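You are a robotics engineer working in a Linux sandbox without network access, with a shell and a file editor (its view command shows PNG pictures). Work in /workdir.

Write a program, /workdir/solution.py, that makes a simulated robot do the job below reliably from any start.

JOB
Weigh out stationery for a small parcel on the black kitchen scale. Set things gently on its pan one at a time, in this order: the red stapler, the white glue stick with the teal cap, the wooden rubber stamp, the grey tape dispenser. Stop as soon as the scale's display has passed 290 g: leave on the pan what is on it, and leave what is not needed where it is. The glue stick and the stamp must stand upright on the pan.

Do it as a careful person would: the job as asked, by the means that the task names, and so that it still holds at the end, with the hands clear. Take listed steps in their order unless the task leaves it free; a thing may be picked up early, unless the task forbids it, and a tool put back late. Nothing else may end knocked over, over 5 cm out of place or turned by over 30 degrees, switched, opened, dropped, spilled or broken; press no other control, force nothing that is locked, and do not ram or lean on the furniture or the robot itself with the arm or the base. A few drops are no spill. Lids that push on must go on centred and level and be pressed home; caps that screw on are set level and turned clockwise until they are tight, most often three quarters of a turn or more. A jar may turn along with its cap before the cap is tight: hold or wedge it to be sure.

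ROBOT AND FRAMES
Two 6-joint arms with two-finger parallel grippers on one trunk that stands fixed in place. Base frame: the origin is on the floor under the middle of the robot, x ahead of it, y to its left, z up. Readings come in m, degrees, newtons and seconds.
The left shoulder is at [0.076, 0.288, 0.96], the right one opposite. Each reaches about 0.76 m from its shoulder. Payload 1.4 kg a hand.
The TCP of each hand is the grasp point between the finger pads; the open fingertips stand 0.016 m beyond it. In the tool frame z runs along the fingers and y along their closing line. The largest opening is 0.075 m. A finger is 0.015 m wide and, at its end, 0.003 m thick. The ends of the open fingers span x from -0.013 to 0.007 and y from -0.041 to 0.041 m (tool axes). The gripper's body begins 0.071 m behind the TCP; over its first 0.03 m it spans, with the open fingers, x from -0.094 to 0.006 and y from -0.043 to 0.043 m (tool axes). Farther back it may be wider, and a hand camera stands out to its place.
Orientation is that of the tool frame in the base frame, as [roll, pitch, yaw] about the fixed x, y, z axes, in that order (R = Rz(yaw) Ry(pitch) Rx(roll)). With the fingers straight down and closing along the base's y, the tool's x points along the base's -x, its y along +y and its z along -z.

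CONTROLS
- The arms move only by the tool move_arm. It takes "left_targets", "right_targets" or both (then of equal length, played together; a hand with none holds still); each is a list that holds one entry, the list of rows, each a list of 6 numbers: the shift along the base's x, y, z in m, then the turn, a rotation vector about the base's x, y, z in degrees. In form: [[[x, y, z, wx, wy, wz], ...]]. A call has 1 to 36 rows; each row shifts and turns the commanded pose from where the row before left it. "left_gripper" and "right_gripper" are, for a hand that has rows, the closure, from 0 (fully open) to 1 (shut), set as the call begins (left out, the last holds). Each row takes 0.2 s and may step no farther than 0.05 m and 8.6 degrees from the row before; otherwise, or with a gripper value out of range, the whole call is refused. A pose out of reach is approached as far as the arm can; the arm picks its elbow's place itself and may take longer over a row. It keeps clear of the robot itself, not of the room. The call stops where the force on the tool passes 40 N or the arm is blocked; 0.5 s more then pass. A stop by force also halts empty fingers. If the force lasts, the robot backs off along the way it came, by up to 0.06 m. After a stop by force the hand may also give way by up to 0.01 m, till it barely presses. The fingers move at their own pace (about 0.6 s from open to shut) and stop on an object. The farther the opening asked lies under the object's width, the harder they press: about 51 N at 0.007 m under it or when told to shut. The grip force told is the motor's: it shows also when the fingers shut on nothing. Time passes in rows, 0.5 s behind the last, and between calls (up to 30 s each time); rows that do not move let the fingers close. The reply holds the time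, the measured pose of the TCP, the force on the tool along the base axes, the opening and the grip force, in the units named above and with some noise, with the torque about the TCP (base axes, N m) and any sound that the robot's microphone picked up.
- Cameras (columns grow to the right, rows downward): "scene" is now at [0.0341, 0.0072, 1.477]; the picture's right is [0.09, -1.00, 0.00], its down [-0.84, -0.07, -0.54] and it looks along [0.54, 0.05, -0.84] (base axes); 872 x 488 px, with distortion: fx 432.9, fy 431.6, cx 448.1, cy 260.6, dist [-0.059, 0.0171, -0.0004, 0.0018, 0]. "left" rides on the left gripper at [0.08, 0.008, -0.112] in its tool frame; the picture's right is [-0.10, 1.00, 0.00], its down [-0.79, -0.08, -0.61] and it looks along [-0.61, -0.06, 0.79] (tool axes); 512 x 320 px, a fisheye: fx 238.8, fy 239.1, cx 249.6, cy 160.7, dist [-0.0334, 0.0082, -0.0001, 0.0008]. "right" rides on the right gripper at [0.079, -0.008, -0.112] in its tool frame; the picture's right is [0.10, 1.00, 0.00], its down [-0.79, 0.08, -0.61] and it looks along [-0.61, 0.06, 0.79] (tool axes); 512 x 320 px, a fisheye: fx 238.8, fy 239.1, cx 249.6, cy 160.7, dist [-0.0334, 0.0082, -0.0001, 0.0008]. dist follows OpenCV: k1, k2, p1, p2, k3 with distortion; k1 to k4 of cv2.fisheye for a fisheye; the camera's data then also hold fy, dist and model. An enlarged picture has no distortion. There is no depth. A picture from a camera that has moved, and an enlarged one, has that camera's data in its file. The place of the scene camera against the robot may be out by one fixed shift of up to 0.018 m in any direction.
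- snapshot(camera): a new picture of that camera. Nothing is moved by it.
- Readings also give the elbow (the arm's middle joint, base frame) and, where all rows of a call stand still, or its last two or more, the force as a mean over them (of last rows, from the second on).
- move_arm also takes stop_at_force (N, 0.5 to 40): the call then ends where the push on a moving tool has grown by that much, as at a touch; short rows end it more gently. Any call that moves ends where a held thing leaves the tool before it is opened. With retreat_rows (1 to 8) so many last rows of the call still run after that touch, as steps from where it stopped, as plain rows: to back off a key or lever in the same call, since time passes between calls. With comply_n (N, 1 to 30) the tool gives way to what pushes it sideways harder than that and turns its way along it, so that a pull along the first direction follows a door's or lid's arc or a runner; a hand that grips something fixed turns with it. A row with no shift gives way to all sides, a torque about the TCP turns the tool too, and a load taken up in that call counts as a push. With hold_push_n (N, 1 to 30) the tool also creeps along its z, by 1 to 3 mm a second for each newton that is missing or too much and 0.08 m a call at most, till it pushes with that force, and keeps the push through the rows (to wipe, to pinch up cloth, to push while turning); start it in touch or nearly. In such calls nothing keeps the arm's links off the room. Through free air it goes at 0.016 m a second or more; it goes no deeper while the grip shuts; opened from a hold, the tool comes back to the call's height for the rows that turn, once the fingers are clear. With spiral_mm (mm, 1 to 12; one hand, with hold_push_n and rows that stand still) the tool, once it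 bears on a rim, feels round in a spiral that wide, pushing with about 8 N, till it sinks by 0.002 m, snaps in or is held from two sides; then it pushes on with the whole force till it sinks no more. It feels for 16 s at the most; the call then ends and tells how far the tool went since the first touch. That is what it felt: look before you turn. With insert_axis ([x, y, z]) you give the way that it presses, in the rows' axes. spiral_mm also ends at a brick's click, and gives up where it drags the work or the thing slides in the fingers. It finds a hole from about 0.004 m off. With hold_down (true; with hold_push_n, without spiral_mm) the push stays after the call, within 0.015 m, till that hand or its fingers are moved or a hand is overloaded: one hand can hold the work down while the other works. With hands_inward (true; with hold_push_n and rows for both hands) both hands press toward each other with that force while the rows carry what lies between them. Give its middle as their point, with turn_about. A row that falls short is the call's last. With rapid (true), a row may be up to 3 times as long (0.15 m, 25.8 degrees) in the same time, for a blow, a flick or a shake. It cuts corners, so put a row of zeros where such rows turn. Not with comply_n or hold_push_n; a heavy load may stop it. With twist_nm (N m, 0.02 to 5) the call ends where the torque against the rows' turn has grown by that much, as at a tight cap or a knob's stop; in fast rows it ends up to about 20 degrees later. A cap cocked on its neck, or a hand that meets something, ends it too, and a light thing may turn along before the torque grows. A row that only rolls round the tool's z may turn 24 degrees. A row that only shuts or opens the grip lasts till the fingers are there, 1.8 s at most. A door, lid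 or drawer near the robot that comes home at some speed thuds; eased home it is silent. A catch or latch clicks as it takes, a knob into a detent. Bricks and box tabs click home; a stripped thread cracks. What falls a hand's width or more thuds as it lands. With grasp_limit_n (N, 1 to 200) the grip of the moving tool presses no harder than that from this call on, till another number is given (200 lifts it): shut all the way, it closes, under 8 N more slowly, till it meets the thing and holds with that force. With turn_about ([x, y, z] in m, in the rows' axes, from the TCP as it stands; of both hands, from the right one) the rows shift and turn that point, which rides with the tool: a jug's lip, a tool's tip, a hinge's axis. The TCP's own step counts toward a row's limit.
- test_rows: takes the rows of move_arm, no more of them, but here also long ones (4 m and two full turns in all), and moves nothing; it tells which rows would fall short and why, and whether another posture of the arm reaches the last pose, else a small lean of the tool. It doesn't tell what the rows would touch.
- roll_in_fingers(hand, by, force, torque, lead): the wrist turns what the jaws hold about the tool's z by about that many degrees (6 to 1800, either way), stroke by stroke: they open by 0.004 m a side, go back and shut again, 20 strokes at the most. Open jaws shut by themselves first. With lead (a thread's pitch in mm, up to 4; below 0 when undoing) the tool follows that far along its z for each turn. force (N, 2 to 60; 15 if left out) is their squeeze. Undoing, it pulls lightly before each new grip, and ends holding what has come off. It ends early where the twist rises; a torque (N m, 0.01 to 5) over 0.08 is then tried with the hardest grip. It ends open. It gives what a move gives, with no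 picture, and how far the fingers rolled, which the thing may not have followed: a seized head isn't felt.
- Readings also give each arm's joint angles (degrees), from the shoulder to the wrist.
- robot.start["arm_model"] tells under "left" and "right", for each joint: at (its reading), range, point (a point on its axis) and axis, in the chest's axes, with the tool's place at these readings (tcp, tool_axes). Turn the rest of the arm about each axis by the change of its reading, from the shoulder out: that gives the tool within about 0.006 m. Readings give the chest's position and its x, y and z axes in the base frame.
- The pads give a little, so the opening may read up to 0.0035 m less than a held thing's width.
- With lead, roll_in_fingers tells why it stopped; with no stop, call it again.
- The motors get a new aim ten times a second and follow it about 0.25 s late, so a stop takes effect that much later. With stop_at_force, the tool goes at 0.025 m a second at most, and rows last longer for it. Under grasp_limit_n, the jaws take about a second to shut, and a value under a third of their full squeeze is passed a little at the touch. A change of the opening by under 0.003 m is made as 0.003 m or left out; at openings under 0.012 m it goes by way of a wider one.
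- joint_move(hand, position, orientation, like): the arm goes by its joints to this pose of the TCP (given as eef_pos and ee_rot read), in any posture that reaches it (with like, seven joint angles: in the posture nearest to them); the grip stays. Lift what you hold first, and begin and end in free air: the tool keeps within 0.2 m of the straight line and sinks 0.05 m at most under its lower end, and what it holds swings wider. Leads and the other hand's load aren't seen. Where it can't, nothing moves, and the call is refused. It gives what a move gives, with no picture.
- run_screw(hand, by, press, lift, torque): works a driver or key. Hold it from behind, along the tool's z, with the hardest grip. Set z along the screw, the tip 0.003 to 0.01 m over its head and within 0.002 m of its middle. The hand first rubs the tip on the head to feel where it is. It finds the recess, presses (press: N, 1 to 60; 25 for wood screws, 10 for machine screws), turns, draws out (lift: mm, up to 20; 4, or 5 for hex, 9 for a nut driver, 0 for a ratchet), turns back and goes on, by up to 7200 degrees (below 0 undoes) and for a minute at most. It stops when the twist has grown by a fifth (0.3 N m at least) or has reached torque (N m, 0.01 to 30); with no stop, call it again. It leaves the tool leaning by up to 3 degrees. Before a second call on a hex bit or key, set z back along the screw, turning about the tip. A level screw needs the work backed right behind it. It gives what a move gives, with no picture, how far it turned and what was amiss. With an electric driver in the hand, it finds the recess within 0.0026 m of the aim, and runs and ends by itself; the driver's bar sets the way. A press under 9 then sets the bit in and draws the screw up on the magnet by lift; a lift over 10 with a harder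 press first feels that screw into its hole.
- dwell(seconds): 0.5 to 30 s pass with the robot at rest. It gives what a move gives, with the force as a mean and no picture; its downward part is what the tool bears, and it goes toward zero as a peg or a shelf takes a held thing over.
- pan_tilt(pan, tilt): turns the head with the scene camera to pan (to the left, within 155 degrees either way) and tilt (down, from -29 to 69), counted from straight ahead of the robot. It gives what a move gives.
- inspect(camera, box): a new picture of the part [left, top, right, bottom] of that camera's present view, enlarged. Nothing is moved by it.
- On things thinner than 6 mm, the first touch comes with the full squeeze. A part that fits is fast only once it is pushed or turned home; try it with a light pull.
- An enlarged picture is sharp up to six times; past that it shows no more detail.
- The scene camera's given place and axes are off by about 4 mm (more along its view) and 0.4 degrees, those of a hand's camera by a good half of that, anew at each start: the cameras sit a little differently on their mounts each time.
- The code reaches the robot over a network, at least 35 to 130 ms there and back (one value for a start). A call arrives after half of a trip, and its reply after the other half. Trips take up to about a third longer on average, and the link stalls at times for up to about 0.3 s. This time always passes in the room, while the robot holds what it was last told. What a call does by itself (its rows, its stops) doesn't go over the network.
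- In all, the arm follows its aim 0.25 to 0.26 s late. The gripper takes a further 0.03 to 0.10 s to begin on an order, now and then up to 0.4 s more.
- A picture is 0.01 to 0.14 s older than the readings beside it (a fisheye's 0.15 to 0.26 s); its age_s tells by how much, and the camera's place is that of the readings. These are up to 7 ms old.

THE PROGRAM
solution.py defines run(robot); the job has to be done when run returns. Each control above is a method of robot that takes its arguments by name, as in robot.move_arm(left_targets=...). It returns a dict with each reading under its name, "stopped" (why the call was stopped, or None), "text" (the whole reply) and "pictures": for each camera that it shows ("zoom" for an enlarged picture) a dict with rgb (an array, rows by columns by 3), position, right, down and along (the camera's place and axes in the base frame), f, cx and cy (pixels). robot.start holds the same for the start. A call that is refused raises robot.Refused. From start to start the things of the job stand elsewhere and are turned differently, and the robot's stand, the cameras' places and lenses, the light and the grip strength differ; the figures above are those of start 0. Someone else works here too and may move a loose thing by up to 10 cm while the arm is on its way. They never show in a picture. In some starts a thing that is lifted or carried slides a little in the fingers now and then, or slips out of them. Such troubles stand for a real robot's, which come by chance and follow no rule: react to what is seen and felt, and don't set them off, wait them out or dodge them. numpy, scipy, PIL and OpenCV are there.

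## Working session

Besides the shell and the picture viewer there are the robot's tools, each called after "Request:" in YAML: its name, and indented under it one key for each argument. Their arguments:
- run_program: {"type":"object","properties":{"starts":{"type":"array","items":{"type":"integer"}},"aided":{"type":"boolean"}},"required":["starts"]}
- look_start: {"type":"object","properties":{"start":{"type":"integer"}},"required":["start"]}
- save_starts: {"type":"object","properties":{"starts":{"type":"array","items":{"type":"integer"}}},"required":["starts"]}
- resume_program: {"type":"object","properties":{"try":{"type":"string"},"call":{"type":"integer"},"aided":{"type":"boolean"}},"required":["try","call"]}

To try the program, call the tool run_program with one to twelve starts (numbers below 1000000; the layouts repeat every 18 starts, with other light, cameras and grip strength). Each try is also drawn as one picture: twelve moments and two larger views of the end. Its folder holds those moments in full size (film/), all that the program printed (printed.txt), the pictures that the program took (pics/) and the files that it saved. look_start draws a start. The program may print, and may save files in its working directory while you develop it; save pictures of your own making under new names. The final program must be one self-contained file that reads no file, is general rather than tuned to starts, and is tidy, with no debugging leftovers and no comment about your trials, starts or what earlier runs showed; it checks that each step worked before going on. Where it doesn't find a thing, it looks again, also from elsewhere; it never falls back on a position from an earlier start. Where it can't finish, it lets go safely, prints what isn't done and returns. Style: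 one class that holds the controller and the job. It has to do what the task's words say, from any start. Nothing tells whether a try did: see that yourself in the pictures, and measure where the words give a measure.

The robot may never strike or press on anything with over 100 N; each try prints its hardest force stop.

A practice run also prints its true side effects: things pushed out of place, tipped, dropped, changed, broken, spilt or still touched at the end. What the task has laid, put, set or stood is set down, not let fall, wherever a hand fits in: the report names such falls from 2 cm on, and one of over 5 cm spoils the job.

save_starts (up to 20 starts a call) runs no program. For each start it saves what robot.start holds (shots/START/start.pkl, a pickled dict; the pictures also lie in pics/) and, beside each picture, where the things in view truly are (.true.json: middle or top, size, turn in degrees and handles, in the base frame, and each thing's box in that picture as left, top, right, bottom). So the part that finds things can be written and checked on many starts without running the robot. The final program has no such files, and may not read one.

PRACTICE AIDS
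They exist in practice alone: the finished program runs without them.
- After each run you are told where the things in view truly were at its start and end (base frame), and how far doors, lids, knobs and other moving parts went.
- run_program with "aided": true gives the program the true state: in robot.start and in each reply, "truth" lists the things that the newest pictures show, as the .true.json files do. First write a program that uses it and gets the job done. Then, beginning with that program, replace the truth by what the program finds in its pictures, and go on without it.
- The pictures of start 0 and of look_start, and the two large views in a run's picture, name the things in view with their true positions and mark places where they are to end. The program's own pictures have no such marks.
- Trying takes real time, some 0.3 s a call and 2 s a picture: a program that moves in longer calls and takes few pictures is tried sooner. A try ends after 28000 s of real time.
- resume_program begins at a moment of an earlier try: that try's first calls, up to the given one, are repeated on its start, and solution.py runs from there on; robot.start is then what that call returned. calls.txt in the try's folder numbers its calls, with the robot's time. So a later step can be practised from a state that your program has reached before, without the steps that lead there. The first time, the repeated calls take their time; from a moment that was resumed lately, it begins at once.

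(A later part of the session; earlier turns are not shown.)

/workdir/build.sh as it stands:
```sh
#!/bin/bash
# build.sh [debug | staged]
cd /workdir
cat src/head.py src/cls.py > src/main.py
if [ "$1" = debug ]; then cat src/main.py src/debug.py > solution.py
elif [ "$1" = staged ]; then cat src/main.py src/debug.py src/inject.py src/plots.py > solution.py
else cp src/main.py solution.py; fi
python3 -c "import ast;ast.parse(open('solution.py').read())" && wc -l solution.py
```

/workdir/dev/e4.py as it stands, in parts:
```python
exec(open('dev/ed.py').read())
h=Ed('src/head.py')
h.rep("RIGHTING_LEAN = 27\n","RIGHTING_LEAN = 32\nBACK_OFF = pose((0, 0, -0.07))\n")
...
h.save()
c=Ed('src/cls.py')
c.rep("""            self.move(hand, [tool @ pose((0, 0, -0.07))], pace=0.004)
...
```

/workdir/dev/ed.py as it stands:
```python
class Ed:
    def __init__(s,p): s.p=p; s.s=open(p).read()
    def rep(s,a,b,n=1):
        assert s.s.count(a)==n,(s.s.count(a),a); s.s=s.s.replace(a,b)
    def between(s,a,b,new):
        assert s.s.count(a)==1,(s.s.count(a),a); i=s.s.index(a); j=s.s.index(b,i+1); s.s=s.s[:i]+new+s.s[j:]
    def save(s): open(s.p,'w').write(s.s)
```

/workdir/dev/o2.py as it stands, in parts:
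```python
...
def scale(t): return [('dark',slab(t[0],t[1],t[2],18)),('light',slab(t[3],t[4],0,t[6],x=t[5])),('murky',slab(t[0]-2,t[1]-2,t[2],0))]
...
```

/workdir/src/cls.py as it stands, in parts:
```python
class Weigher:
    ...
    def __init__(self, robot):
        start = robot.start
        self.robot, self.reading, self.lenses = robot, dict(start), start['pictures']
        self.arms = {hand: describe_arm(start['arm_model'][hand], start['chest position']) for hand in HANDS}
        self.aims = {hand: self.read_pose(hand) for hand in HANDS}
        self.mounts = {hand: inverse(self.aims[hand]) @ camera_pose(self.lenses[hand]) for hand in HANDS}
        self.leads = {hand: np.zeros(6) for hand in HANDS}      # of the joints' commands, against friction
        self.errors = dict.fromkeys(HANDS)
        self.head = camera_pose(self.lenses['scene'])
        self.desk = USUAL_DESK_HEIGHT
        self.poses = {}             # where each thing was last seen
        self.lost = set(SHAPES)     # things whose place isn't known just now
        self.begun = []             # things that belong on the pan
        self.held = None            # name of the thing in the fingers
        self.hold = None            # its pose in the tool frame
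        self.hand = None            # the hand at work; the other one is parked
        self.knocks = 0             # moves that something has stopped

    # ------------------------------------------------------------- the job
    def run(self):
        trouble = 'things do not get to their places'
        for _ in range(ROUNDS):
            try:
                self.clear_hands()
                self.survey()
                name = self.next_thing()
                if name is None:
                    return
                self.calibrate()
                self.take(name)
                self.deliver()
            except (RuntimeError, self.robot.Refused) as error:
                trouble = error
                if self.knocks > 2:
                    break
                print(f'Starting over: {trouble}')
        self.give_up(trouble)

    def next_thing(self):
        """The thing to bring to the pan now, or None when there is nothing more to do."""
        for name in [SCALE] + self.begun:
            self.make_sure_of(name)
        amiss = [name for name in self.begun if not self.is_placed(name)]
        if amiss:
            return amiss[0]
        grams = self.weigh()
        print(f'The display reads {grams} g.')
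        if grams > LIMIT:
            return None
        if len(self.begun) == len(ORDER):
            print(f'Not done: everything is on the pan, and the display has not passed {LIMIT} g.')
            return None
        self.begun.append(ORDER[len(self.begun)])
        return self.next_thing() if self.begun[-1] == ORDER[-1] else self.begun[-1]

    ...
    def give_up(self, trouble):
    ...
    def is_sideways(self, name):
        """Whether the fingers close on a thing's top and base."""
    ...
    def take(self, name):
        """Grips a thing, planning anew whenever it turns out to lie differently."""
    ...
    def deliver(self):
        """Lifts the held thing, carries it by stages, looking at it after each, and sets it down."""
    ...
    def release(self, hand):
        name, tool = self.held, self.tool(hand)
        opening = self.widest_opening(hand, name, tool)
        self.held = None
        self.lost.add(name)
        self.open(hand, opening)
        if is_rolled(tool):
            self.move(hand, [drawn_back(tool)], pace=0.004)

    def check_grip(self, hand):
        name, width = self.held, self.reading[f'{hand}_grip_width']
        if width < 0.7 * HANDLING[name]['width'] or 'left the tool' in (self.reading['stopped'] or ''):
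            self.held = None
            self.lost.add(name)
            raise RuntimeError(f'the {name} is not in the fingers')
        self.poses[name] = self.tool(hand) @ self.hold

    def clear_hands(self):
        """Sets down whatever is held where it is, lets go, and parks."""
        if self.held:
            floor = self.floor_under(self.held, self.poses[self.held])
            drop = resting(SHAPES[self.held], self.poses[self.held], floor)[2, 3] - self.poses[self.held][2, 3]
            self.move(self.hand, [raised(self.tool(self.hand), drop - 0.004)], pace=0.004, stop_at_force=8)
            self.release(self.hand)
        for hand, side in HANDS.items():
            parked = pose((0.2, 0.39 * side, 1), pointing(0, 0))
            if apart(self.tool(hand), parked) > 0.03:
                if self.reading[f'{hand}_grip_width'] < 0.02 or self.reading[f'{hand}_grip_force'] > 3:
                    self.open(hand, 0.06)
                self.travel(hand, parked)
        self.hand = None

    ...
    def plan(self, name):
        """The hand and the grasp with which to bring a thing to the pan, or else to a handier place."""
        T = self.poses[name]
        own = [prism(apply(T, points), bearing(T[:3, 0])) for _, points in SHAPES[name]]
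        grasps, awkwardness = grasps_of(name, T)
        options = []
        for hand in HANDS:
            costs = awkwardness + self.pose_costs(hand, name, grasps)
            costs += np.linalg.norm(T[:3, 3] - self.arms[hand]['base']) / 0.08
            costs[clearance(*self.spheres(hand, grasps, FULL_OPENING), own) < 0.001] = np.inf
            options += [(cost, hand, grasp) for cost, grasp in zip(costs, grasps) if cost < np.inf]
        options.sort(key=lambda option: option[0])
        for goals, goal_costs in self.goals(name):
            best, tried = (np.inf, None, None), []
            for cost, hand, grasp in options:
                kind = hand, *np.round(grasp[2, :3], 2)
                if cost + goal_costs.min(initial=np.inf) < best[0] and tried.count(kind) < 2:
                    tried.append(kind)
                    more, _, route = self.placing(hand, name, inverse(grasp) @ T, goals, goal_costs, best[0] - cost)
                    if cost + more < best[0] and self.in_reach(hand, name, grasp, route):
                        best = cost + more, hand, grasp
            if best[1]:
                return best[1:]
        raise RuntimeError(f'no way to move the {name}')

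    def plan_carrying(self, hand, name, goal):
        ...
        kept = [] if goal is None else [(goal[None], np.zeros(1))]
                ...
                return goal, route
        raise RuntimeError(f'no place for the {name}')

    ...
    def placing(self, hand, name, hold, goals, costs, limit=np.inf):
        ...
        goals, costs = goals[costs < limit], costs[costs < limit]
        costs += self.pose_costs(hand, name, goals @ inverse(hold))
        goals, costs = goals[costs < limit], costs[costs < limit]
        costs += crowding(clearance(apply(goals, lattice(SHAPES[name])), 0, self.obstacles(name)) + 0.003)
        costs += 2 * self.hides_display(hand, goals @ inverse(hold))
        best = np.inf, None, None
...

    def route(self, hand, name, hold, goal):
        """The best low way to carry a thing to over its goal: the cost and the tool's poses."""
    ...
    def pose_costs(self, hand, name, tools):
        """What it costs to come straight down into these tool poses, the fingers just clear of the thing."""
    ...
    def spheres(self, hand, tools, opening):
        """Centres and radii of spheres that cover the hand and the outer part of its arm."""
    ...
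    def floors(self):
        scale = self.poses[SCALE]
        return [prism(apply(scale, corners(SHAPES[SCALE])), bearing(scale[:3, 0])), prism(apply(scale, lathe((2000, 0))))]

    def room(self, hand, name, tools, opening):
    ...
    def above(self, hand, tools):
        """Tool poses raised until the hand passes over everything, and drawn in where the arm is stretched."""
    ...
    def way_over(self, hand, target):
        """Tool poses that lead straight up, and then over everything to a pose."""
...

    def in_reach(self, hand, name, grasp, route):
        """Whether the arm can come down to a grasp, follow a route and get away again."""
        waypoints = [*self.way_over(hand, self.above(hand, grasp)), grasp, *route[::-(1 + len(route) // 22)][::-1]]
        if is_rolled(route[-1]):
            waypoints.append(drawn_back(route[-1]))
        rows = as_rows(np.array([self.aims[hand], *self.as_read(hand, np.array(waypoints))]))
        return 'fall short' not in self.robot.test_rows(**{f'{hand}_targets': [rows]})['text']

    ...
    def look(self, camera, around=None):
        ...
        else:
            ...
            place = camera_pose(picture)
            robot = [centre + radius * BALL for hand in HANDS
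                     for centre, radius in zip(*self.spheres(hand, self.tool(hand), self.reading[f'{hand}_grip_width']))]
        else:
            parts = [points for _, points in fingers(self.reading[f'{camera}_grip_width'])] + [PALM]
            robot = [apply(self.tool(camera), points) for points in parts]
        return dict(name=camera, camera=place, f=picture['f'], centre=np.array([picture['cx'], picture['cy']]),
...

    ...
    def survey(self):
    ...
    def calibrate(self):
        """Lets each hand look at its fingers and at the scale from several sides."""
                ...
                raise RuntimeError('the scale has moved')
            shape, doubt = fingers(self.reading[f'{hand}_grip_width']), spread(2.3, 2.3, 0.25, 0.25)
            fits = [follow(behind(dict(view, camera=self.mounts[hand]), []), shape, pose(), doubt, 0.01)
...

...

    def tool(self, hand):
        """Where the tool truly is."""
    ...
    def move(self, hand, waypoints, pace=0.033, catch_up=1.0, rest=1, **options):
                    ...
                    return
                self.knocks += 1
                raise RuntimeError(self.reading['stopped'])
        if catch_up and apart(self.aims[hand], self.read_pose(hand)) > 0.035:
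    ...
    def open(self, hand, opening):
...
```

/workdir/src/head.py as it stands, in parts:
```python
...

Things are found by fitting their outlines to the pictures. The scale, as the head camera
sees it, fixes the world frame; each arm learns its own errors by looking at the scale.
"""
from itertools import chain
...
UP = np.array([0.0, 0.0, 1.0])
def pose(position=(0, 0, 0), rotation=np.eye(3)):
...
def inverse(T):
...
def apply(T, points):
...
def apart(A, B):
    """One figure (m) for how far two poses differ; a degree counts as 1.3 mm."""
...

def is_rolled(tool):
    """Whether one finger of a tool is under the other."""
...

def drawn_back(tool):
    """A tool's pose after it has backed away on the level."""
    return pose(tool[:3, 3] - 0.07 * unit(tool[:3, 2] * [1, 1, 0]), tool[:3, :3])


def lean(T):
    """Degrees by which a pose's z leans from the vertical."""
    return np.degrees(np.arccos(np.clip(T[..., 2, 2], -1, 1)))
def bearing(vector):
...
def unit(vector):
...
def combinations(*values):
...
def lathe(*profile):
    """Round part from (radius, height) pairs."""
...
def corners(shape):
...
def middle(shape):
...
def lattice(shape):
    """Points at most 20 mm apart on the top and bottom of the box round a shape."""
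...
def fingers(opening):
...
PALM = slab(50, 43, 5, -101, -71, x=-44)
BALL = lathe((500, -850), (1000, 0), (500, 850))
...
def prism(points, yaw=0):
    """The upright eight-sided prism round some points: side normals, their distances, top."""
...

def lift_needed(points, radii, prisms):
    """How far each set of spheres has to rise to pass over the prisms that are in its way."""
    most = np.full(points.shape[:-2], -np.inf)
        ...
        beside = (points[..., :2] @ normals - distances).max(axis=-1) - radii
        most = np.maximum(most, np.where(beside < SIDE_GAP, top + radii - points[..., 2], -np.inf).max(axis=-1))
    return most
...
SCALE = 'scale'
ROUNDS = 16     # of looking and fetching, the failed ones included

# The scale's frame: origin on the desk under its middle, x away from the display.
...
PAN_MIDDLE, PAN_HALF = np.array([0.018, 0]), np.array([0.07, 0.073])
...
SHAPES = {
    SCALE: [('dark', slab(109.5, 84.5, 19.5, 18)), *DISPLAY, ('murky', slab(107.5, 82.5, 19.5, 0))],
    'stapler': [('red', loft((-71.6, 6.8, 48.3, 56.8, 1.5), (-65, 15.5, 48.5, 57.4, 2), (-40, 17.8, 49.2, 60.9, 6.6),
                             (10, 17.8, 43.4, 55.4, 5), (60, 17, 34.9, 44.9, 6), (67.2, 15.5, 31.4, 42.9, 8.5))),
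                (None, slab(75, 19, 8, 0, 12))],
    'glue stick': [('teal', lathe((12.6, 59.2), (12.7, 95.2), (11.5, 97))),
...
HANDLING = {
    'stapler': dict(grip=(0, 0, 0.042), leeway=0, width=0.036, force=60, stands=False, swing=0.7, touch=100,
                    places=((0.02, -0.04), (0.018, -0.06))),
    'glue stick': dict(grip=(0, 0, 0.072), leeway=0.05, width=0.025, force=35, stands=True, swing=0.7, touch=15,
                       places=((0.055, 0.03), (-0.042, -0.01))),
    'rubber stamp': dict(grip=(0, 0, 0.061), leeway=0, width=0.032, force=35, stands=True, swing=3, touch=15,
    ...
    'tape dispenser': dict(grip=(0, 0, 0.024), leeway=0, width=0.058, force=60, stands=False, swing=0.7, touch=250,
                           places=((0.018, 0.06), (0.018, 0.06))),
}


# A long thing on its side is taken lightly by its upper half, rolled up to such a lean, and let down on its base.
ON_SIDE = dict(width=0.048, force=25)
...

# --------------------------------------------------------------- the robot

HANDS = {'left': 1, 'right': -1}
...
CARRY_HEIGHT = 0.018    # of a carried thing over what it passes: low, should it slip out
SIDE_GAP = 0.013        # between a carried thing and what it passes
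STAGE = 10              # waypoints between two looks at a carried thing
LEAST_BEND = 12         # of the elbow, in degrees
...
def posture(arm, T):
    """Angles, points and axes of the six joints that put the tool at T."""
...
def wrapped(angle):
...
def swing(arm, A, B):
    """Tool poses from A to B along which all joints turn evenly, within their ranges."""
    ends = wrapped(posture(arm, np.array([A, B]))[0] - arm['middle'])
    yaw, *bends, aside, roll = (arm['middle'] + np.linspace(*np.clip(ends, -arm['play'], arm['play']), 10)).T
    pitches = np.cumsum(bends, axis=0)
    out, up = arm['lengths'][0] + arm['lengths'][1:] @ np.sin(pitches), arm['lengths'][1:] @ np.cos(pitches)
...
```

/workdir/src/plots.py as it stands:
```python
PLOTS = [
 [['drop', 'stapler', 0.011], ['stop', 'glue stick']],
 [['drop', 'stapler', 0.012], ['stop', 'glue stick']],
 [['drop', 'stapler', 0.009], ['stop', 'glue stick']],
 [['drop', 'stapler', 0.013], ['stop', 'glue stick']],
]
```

```bash
cd /workdir && grep -v "fit #\|sight\|display" runs/022_start2208/log.txt | cut -c1-190 | sed -n '/RELEASE/,$p' | head -12;  grep "carry" runs/022_start2208/log.txt | cut -c1-190
```

```text
 137.9 RELEASE right
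 139.9    move right 0 [ 400. -275.  790.] miss [0.5 -0.3 2.0 | -0.3 0.2 0.4] w 61.3 f 0 F [0.2, 0.6, 0.0]
 144.3    move right 1 [ 380. -215.  798.] miss [-1.4 -7.9 8.5 | -2.1 1.7 0.1] w 61.2 f 0 F [-1.3, -5.9, 3.4]
 147.6    move right 1 [ 392. -194.  878.] miss [-7.5 0.1 -35.2 | -0.3 0.9 0.1] w 61.3 f 0 F [-1.3, -2.0, 2.2]
 147.6    move right 1 [ 392. -194.  878.] miss [-7.5 0.1 -35.2 | -0.3 0.9 0.1] w 61.3 f 0 F [-1.3, -2.0, 2.2]
 149.2    move right 1 [ 404. -186.  937.] miss [-3.9 -3.2 -13.8 | -0.4 1.1 0.3] w 61.3 f 0 F [-2.0, -2.8, -1.7]
 153.6    move right 9 [ 203. -390. 1002.] miss [2.8 -0.3 1.9 | 0.0 -0.1 -0.3] w 75.0 f 0 F [2.6, 0.7, 1.7]
 153.6 SURVEY
 153.6    recognise #102 stapler at [ 360. -270.  773.] m0.91 v1.00 s138 (0.397 -0.264 0.748 yaw -177 lean 0.1)
 153.6   find stapler vs truth [-4. -0.] yaw 0 tilt 0
 153.6 MAKE_SURE_OF scale
 153.6 MAKE_SURE_OF stapler
  86.3   carry (0.391 -0.261 0.764 yaw 155 lean 1.0) vs truth [-2.6  1.1] yaw 0 tilt 0 -> scale (0.018 -0.040 0.018 yaw 180 lean 0.0) 18 top 38
 117.8   carry (0.442 -0.170 0.785 yaw 172 lean 90.0) vs truth [-0.2 -8.5] yaw 5 tilt 92 -> scale (-0.045 -0.221 0.008 yaw 180 lean 25.0) 14 top 18
 128.0   carry (0.403 -0.269 0.772 yaw 180 lean 28.3) vs truth [-0.3 -5.6] yaw 4 tilt 31 -> scale (-0.045 -0.221 0.008 yaw 180 lean 25.0) 3 top 18
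 129.8   carry (0.401 -0.275 0.777 yaw -180 lean 25.0) vs truth [-0.1 -5.4] yaw 3 tilt 28 -> scale (-0.045 -0.221 0.008 yaw 180 lean 25.0) 3 top 18
 170.1   carry (0.398 -0.262 0.766 yaw -177 lean 1.3) vs truth [-2.2  3.4] yaw -0 tilt 0 -> scale (0.018 -0.040 0.018 yaw 180 lean 0.0) 17 top 38
 173.6   carry (0.434 -0.172 0.786 yaw -178 lean 0.4) vs truth [-3.2  0.7] yaw 1 tilt 1 -> scale (0.018 -0.040 0.018 yaw 180 lean 0.0) 9 top 38
 176.7   carry (0.463 -0.097 0.787 yaw -180 lean 0.0) vs truth [-3.7  0.4] yaw 0 tilt 1 -> scale (0.018 -0.040 0.018 yaw 180 lean 0.0) 3 top 38
```

```bash
cd /workdir && python3 - <<'E'
exec(open('dev/ed.py').read())
c=Ed('src/cls.py')
c.rep('''        costs += self.pose_costs(hand, name, goals @ inverse(hold))
''','''        costs += self.pose_costs(hand, name, goals @ inverse(hold))
        if self.is_sideways(name):
            costs += self.pose_costs(hand, name, drawn_back(goals @ inverse(hold)))
''')
c.rep('''        waypoints = [*self.way_over(hand, self.above(hand, grasp)), grasp, *route[::-(1 + len(route) // 22)][::-1]]
        if is_rolled(route[-1]):
            waypoints.append(drawn_back(route[-1]))
''','''        coming, going = self.way_over(hand, self.above(hand, grasp)), drawn_back(route[-1])
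        waypoints = [*coming, grasp, *route[::-(1 + len(route) // 22)][::-1], going, self.above(hand, going)]
''')
c.rep('''        if is_rolled(tool):
''','''        if apart(drawn_back(tool), tool) > 0.01:
''')
c.save()
h=Ed('src/head.py')
h.between('def is_rolled','def lean(T)','''def drawn_back(tool):
    """Where a tool backs away to, on the level, if one of its fingers is under the other."""
    distance = np.where(abs(tool[..., 2, 1:2]) > 0.7, 0.07, 0)
    return pose(tool[..., :3, 3] - distance * unit(tool[..., :3, 2] * [1, 1, 0]), tool[..., :3, :3])


''')
h.rep('''    ends = wrapped(posture(arm, np.array([A, B]))[0] - arm['middle'])
    yaw, *bends, aside, roll = (arm['middle'] + np.linspace(*np.clip(ends, -arm['play'], arm['play']), 10)).T
''','''    play = arm['play'] - np.radians(3)
    ends = np.clip(wrapped(posture(arm, np.array([A, B]))[0] - arm['middle']), -play, play)
    yaw, *bends, aside, roll = (arm['middle'] + np.linspace(*ends, 10)).T
''')
h.save()
E
python3 dev/plantest2.py stapler 36 | tail -4 | cut -c1-200; python3 dev/swingtest.py | tail -22
```

```text
stapler ok 1.0 legs [ 0  0 36]
[0. 0.]
0
   0 [  1.038   0.16    0.013   0.456   0.175 -12.427   0.16    0.004   0.456   0.175]
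   1 [1.624 0.16  0.033 0.456 0.194 1.072 0.16  0.013 0.456 0.194]
   10 [5.804 0.16  0.069 0.456 0.239 4.692 0.16  0.05  0.456 0.239]
   99 [6.178 0.16  0.073 0.584 0.32  6.178 0.16  0.073 0.587 0.32 ]
   100 [6.178 0.16  0.073 0.649 0.323 6.178 0.16  0.073 0.651 0.323]
  infeasible [0.    0.004]
1
   0 [ 2.681  0.16   0.016  0.456  0.171 -3.727  0.16   0.003  0.455  0.171]
   1 [3.    0.16  0.039 0.456 0.191 0.348 0.16  0.016 0.456 0.191]
   10 [6.018 0.16  0.067 0.456 0.243 4.519 0.16  0.049 0.456 0.243]
   99 [6.178 0.16  0.073 0.591 0.32  6.178 0.16  0.073 0.593 0.32 ]
   100 [6.178 0.16  0.073 0.636 0.321 6.178 0.16  0.073 0.636 0.321]
  infeasible [0.    0.009]
2
   0 [ -0.599   0.158   0.01    0.212   0.172 -65.086   0.136   0.01    0.217   0.172]
   1 [  1.534   0.159   0.044   0.256   0.184 -61.887   0.143   0.044   0.26    0.184]
   10 [ 3.865  0.16   0.074  0.299  0.218 -7.273  0.151  0.073  0.3    0.217]
   99 [56.25   0.16   0.312  0.605  0.314 54.451  0.16   0.314  0.605  0.314]
   100 [77.762  0.16   0.347  0.648  0.319 77.762  0.16   0.347  0.648  0.319]
  infeasible [0.001 0.113]
```

```bash
cd /workdir && python3 - <<'E'
exec(open('dev/ed.py').read())
c=Ed('src/cls.py')
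c.rep('''        self.knocks = 0             # moves that something has stopped
''','')
c.rep('''                self.knocks += 1
''','')
c.between("        trouble = 'things do not get to their places'","    def next_thing",'''        trouble, failures = 'things do not stay in their places', 0
        for _ in range(ROUNDS):
            try:
                self.clear_hands()
                self.survey()
                name = self.next_thing()
                if name is None:
                    return
                self.calibrate()
                self.take(name)
                self.deliver()
                failures = 0
            except (RuntimeError, self.robot.Refused) as error:
                trouble, failures = error, failures + 1
                if failures == PATIENCE:
                    break
                print(f'Starting over: {trouble}.')
        self.give_up(trouble)

''')
c.rep('''        raise RuntimeError(f'no way to move the {name}')
''','''        self.lost.add(name)
        raise RuntimeError(f'there is no way to move the {name}')
''')
c.rep("f'no place for the {name}'","f'there is no place for the {name}'")
c.save()
h=Ed('src/head.py')
h.rep('''ROUNDS = 16     # of looking and fetching, the failed ones included
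''','''ROUNDS = 20     # of looking and fetching, the failed ones included
PATIENCE = 6    # failed rounds in a row
''')
h.rep('''SIDE_GAP = 0.013        # between a carried thing and what it passes
''','')
h.rep('''def lift_needed(points, radii, prisms):
    """How far each set of spheres has to rise to pass over the prisms that are in its way."""''','''def lift_needed(points, radii, prisms, side_gap=0.013):
    """How far each set of spheres has to rise to pass over the prisms that it comes near."""''')
h.rep('beside < SIDE_GAP','beside < side_gap')
h.save()
E
./build.sh; awk 'length>120 {print FILENAME": "FNR": "$0}' src/head.py src/cls.py; python3 -m pyflakes solution.py 2>&1 | head; python3 -m pycodestyle --max-line-length=120 solution.py 2>&1 | head -20
```

```text
1317 solution.py
src/head.py: 296:     centre, rim = (abs(apply(T, points)[..., :2] - PAN_MIDDLE) for points in ([middle(SHAPES[name])], lattice(SHAPES[name])))
src/head.py: 298:     return (centre < PAN_HALF - 0.012 + slack).all(axis=(-2, -1)) & (rim < PAN_HALF + overhang + slack).all(axis=(-2, -1))
src/head.py: 336:     return (np.stack(angles, axis=-1), np.stack([arm['base'] + 0 * out, shoulder, elbow, fourth, wrist, wrist], axis=-2),
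src/cls.py: 330:         return [prism(apply(scale, corners(SHAPES[SCALE])), bearing(scale[:3, 0])), prism(apply(scale, lathe((2000, 0))))]
src/cls.py: 386:                      for centre, radius in zip(*self.spheres(hand, self.tool(hand), self.reading[f'{hand}_grip_width']))]
src/cls.py: 535:         face = np.column_stack(combinations(np.linspace(high[0], low[0], 96), np.linspace(high[1], low[1], 240), high[2]))
python3.13: No module named pyflakes
python3.13: No module named pycodestyle
```

```bash
cd /workdir && python3 - <<'E'
exec(open('dev/ed.py').read())
h=Ed('src/head.py')
h.between('''    centre, rim = (abs(apply(T, points)''','''# --------------------------------------------------------------- the robot''','''    shape, overhang = SHAPES[name], 0 if HANDLING[name]['stands'] else np.array([0.012, 0.006])
    centre, rim = (abs(apply(T, points)[..., :2] - PAN_MIDDLE) - slack for points in ([middle(shape)], lattice(shape)))
    return (centre < PAN_HALF - 0.012).all(axis=(-2, -1)) & (rim < PAN_HALF + overhang).all(axis=(-2, -1))


''')
h.rep('''    return (np.stack(angles, axis=-1), np.stack([arm['base'] + 0 * out, shoulder, elbow, fourth, wrist, wrist], axis=-2),
            np.stack([UP + 0 * out, side, side, side, fifth, finger], axis=-2))
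''','''    points = np.broadcast_arrays(arm['base'], shoulder, elbow, fourth, wrist, wrist)
    axes = np.broadcast_arrays(UP, side, side, side, fifth, finger)
    return np.stack(angles, axis=-1), np.stack(points, axis=-2), np.stack(axes, axis=-2)
''')
h.rep('''Things are found by fitting their outlines to the pictures. The scale, as the head camera
sees it, fixes the world frame; each arm learns its own errors by looking at the scale.
''','''Each round parks the hands, checks where everything is, reads the display, and fetches the
next thing or one that is amiss. Things are found by fitting their outlines to the pictures.
The scale, as the head camera sees it, fixes the world frame; each arm learns its own errors
by looking at the scale.
''')
h.rep('''                           places=((0.018, 0.06), (0.018, 0.06))),
}


# A long''','''                           places=((0.018, 0.06), (0.018, 0.06))),
}

# A long''')
h.save()
c=Ed('src/cls.py')
c.rep('''        scale = self.poses[SCALE]
        return [prism(apply(scale, corners(SHAPES[SCALE])), bearing(scale[:3, 0])), prism(apply(scale, lathe((2000, 0))))]
''','''        """Prisms for the scale and for the desk."""
        T = self.poses[SCALE]
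        return [prism(apply(T, corners(SHAPES[SCALE])), bearing(T[:3, 0])), prism(apply(T, lathe((2000, 0))))]
''')
c.rep('''            robot = [centre + radius * BALL for hand in HANDS
                     for centre, radius in zip(*self.spheres(hand, self.tool(hand), self.reading[f'{hand}_grip_width']))]
        else:
            parts = [points for _, points in fingers(self.reading[f'{camera}_grip_width'])] + [PALM]
''','''            robot = [centre + radius * BALL for hand in HANDS
                     for centre, radius in zip(*self.spheres(hand, self.tool(hand), self.opening(hand)))]
        else:
            parts = [points for _, points in fingers(self.opening(camera))] + [PALM]
''')
c.rep("name, width = self.held, self.reading[f'{hand}_grip_width']","name, width = self.held, self.opening(hand)")
c.rep("if self.reading[f'{hand}_grip_width'] < 0.02 or","if self.opening(hand) < 0.02 or")
c.rep("fingers(self.reading[f'{hand}_grip_width']), spread","fingers(self.opening(hand)), spread")
c.rep('''    def tool(self, hand):''','''    def opening(self, hand):
        return self.reading[f'{hand}_grip_width']

    def tool(self, hand):''')
c.rep('''        face = np.column_stack(combinations(np.linspace(high[0], low[0], 96), np.linspace(high[1], low[1], 240), high[2]))
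''','''        face = np.column_stack(combinations(*map(np.linspace, high, low, (96, 240, 1))))
''')
c.save()
E
./build.sh; awk 'length>120 {print FILENAME": "FNR": "$0}' solution.py; grep -n "grip_width" solution.py; python3 - <<'E'
import ast,re,collections
s=open('/workdir/solution.py').read(); t=ast.parse(s)
names=set()
for n in ast.walk(t):
    if isinstance(n,(ast.FunctionDef,)): names.add(n.name)
    if isinstance(n,ast.Name) and isinstance(n.ctx,ast.Store): names.add(n.id)
    if isinstance(n,ast.alias): names.add((n.asname or n.name))
for n in sorted(names):
    if len(re.findall(r'\b%s\b'%n,s))<2: print('unused',n)
for f in ast.walk(t):
    if isinstance(f,ast.FunctionDef):
        st={n.id for n in ast.walk(f) if isinstance(n,ast.Name) and isinstance(n.ctx,ast.Store)}|{a.arg for a in f.args.args}
        ld={n.id for n in ast.walk(f) if isinstance(n,ast.Name) and isinstance(n.ctx,ast.Load)}
        if st-ld-{'_','self'}: print(f.name,st-ld-{'_','self'})
E
python3 dev/plantest.py 0 5 | cut -c1-200; sed -n '/^class Weigher/,/def plan(self/p' solution.py
```

```text
1323 solution.py
1270:        return self.reading[f'{hand}_grip_width']
unused __init__
in_reach {'name'}
 0 r h -47 t 40 s0.0>h   0 t 40 s0.0 ( 18,-50, 180) z37 0.1s | l h -90 t 55 s0.0>h -31 t 55 s0.3 ( 48, 30, -80) z37 0.9s | l h -75 t 45 s0.0>h -28 t 45 s0.0 (-12, 40, 180) z37 0.3s [6, 6]
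 5 r h  70 t 30 s0.0>h  10 t 30 s0.7 ( 18,-40,-170) z37 0.1s | l h -30 t 50 s0.0>h -29 t 50 s0.3 ( 48, 40,   0) z37 0.8s | l h -75 t 40 s0.0>h -32 t 40 s0.0 (-12, 40, -90) z38 0.3s [6, 6]
class Weigher:
    """The robot's controller and the job. A step that doesn't work out raises RuntimeError."""

    def __init__(self, robot):
        start = robot.start
        self.robot, self.reading, self.lenses = robot, dict(start), start['pictures']
        self.arms = {hand: describe_arm(start['arm_model'][hand], start['chest position']) for hand in HANDS}
        self.aims = {hand: self.read_pose(hand) for hand in HANDS}
        self.mounts = {hand: inverse(self.aims[hand]) @ camera_pose(self.lenses[hand]) for hand in HANDS}
        self.leads = {hand: np.zeros(6) for hand in HANDS}      # of the joints' commands, against friction
        self.errors = dict.fromkeys(HANDS)
        self.head = camera_pose(self.lenses['scene'])
        self.desk = USUAL_DESK_HEIGHT
        self.poses = {}             # where each thing was last seen
        self.lost = set(SHAPES)     # things whose place isn't known just now
        self.begun = []             # things that belong on the pan
        self.held = None            # name of the thing in the fingers
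        self.hold = None            # its pose in the tool frame
        self.hand = None            # the hand at work; the other one is parked

    # ------------------------------------------------------------- the job

    def run(self):
        trouble, failures = 'things do not stay in their places', 0
        for _ in range(ROUNDS):
            try:
                self.clear_hands()
                self.survey()
                name = self.next_thing()
                if name is None:
                    return
                self.calibrate()
                self.take(name)
                self.deliver()
                failures = 0
            except (RuntimeError, self.robot.Refused) as error:
                trouble, failures = error, failures + 1
                if failures == PATIENCE:
                    break
                print(f'Starting over: {trouble}.')
        self.give_up(trouble)

    def next_thing(self):
        """The thing to bring to the pan now, or None when there is nothing more to do."""
        for name in [SCALE] + self.begun:
            self.make_sure_of(name)
        amiss = [name for name in self.begun if not self.is_placed(name)]
        if amiss:
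            return amiss[0]
        grams = self.weigh()
        print(f'The display reads {grams} g.')
        if grams > LIMIT:
            return None
        if len(self.begun) == len(ORDER):
            print(f'Not done: everything is on the pan, and the display has not passed {LIMIT} g.')
            return None
        self.begun.append(ORDER[len(self.begun)])
        return self.next_thing() if self.begun[-1] == ORDER[-1] else self.begun[-1]

    def off_place(self, name, T):
        """How far a thing at T, in the scale's frame, is from its place; all move up when the last thing is needed."""
        return np.linalg.norm(T[..., :2, 3] - HANDLING[name]['places'][ORDER[-1] in self.begun], axis=-1)

    def fits_pan(self, name, T, slack):
        if ORDER[-1] in self.begun:
            return on_pan(name, T, slack + 0.011) & (self.off_place(name, T) < slack + 0.005)
        return on_pan(name, T, slack)

    def is_placed(self, name):
        T = inverse(self.poses[SCALE]) @ self.poses[name]
        return self.fits_pan(name, T, 0.007) and lean(T) < 10

    def give_up(self, trouble):
        try:
            self.clear_hands()
        except (RuntimeError, self.robot.Refused) as error:
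            print(f'The hands are not clear: {error}.')
        print(f'Not done: the display was not seen to pass {LIMIT} g; {trouble}.')
        for name in self.begun:
            if name in self.lost or not self.is_placed(name):
                print(f'The {name} is not known to be in its place on the pan.')

    # ------------------------------------------------- taking and setting down

    def is_sideways(self, name):
        """Whether the fingers close on a thing's top and base."""
        return abs(self.hold[1, 2]) > 0.7 if self.held == name else on_side(name, self.poses[name])

    def handling(self, name):
        return ON_SIDE if self.is_sideways(name) else HANDLING[name]

    def take(self, name):
        """Grips a thing, planning anew whenever it turns out to lie differently."""
        self.make_sure_of(name)
        for _ in range(4):
            hand, grasp = self.plan(name)
            if self.hand not in (None, hand):
                self.clear_hands()
            self.hand = hand
            self.travel(hand, self.above(hand, grasp))
            if self.close_in(hand, name, grasp):
                break
        else:
            raise RuntimeError(f'the {name} does not stay where it is seen')
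        point = pose(grip_point(name, self.poses[name]))
        grip = inverse(self.tool(hand)) @ self.poses[name] @ point
        self.move(hand, [], rest=6, grasp_limit_n=self.handling(name)['force'], **{f'{hand}_gripper': 1.0})
        grip[1, 3] = 0                  # the pads centre it
        if self.is_sideways(name):      # and its base settles flat against one of them
            grip = stepped(grip, np.r_[0, 0, 0, np.cross(grip[:3, 2], [0, grip[1, 2], 0])])
        self.held, self.hold = name, grip @ inverse(point)
        self.check_grip(hand)

    def close_in(self, hand, name, grasp):
        """Brings the open fingers round a thing by sight; False if the plan no longer fits."""
        offset = inverse(self.poses[name]) @ grasp
        self.review(self.look('scene'), set(SHAPES) - {name})
        opening = self.widest_opening(hand, name, grasp)
        self.open(hand, opening)
        target = grasp
        for height in (0.05, 0, 0, 0):
            view = self.look(hand)
            self.spot(view, name)
            before, target = target, self.poses[name] @ offset
            if apart(target, grasp) > 0.02 or self.room(hand, name, target, opening) < 0.004:
                return False
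            if apart(target, self.tool(hand)) < 0.003 and apart(target, before) < 0.003:
                return True
            self.settle(hand, raised(target, height))
        return apart(target, self.tool(hand)) < 0.006

    def deliver(self):
        """Lifts the held thing, carries it by stages, looking at it after each, and sets it down."""
        hand, name, goal = self.hand, self.held, None
        self.settle(hand, raised(self.tool(hand), CARRY_HEIGHT), pace=0.01)
        for _ in range(16):
            self.look_round(hand)
            goal, route = self.plan_carrying(hand, name, goal)
            step = step_between(self.poses[name], goal)
            if np.hypot(*step[:2]) > 0.006 or np.linalg.norm(step[3:]) > np.radians(4):
                self.move(hand, route[:STAGE if len(route) > 1.5 * STAGE else None], pace=0.012)
            elif step[2] < -1.5 * CARRY_HEIGHT:
                self.settle(hand, raised(goal, 0.01) @ inverse(self.hold), pace=0.008)
            else:
                self.lower(hand, goal)
                self.check_hold(self.look(hand), hand)
                if np.linalg.norm(step_between(self.poses[name], goal)[3:5]) < np.radians(6):
                    return self.release(hand)
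                self.settle(hand, raised(self.tool(hand), CARRY_HEIGHT), pace=0.008)
        raise RuntimeError(f'the {name} does not get to its place')

    def lower(self, hand, goal):
        """Creeps down until the display shows the touch; without its help, until just past the goal."""
        empty = self.read_display('scene') if self.floor_under(self.held, goal) > self.desk else None
        target = goal @ inverse(self.hold)
        self.settle(hand, raised(target, 0.005), pace=0.005, tries=1)
        for _ in range(6 if empty is None else 12):
            height = self.tool(hand)[2, 3] - target[2, 3]
            grams = None if empty is None else self.read_display('scene')
            if height < -0.001 if grams is None else grams > empty + HANDLING[self.held]['touch']:
                return
            if height < -0.012 or self.reading[f'{hand}_force'][2] > 12:
                return
            self.move(hand, [raised(target, height - 0.002)], rest=0)

    def release(self, hand):
        name, tool = self.held, self.tool(hand)
        opening = self.widest_opening(hand, name, tool)
        self.held = None
        self.lost.add(name)
        self.open(hand, opening)
        if apart(drawn_back(tool), tool) > 0.01:
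            self.move(hand, [drawn_back(tool)], pace=0.004)

    def check_grip(self, hand):
        name, width = self.held, self.opening(hand)
        if width < 0.7 * HANDLING[name]['width'] or 'left the tool' in (self.reading['stopped'] or ''):
            self.held = None
            self.lost.add(name)
            raise RuntimeError(f'the {name} is not in the fingers')
        self.poses[name] = self.tool(hand) @ self.hold

    def clear_hands(self):
        """Sets down whatever is held where it is, lets go, and parks."""
        if self.held:
            floor = self.floor_under(self.held, self.poses[self.held])
            drop = resting(SHAPES[self.held], self.poses[self.held], floor)[2, 3] - self.poses[self.held][2, 3]
            self.move(self.hand, [raised(self.tool(self.hand), drop - 0.004)], pace=0.004, stop_at_force=8)
            self.release(self.hand)
        for hand, side in HANDS.items():
            parked = pose((0.2, 0.39 * side, 1), pointing(0, 0))
            if apart(self.tool(hand), parked) > 0.03:
                if self.opening(hand) < 0.02 or self.reading[f'{hand}_grip_force'] > 3:
                    self.open(hand, 0.06)
                self.travel(hand, parked)
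        self.hand = None

    # ------------------------------------------------------------- planning

    def plan(self, name):
```

```bash
cd /workdir && python3 - <<'E'
exec(open('dev/ed.py').read())
c=Ed('src/cls.py')
c.rep('self.in_reach(hand, name, grasp, route)','self.in_reach(hand, grasp, route)')
c.rep('def in_reach(self, hand, name, grasp, route)','def in_reach(self, hand, grasp, route)')
c.save()
E
./build.sh && cp solution.py dev/final_candidate_1.py && tail -5 solution.py
```

```text
1323 solution.py
        self.move(hand, [], rest=3, **{f'{hand}_gripper': float(1 - opening / FULL_OPENING)})


def run(robot):
    Weigher(robot).run()
```

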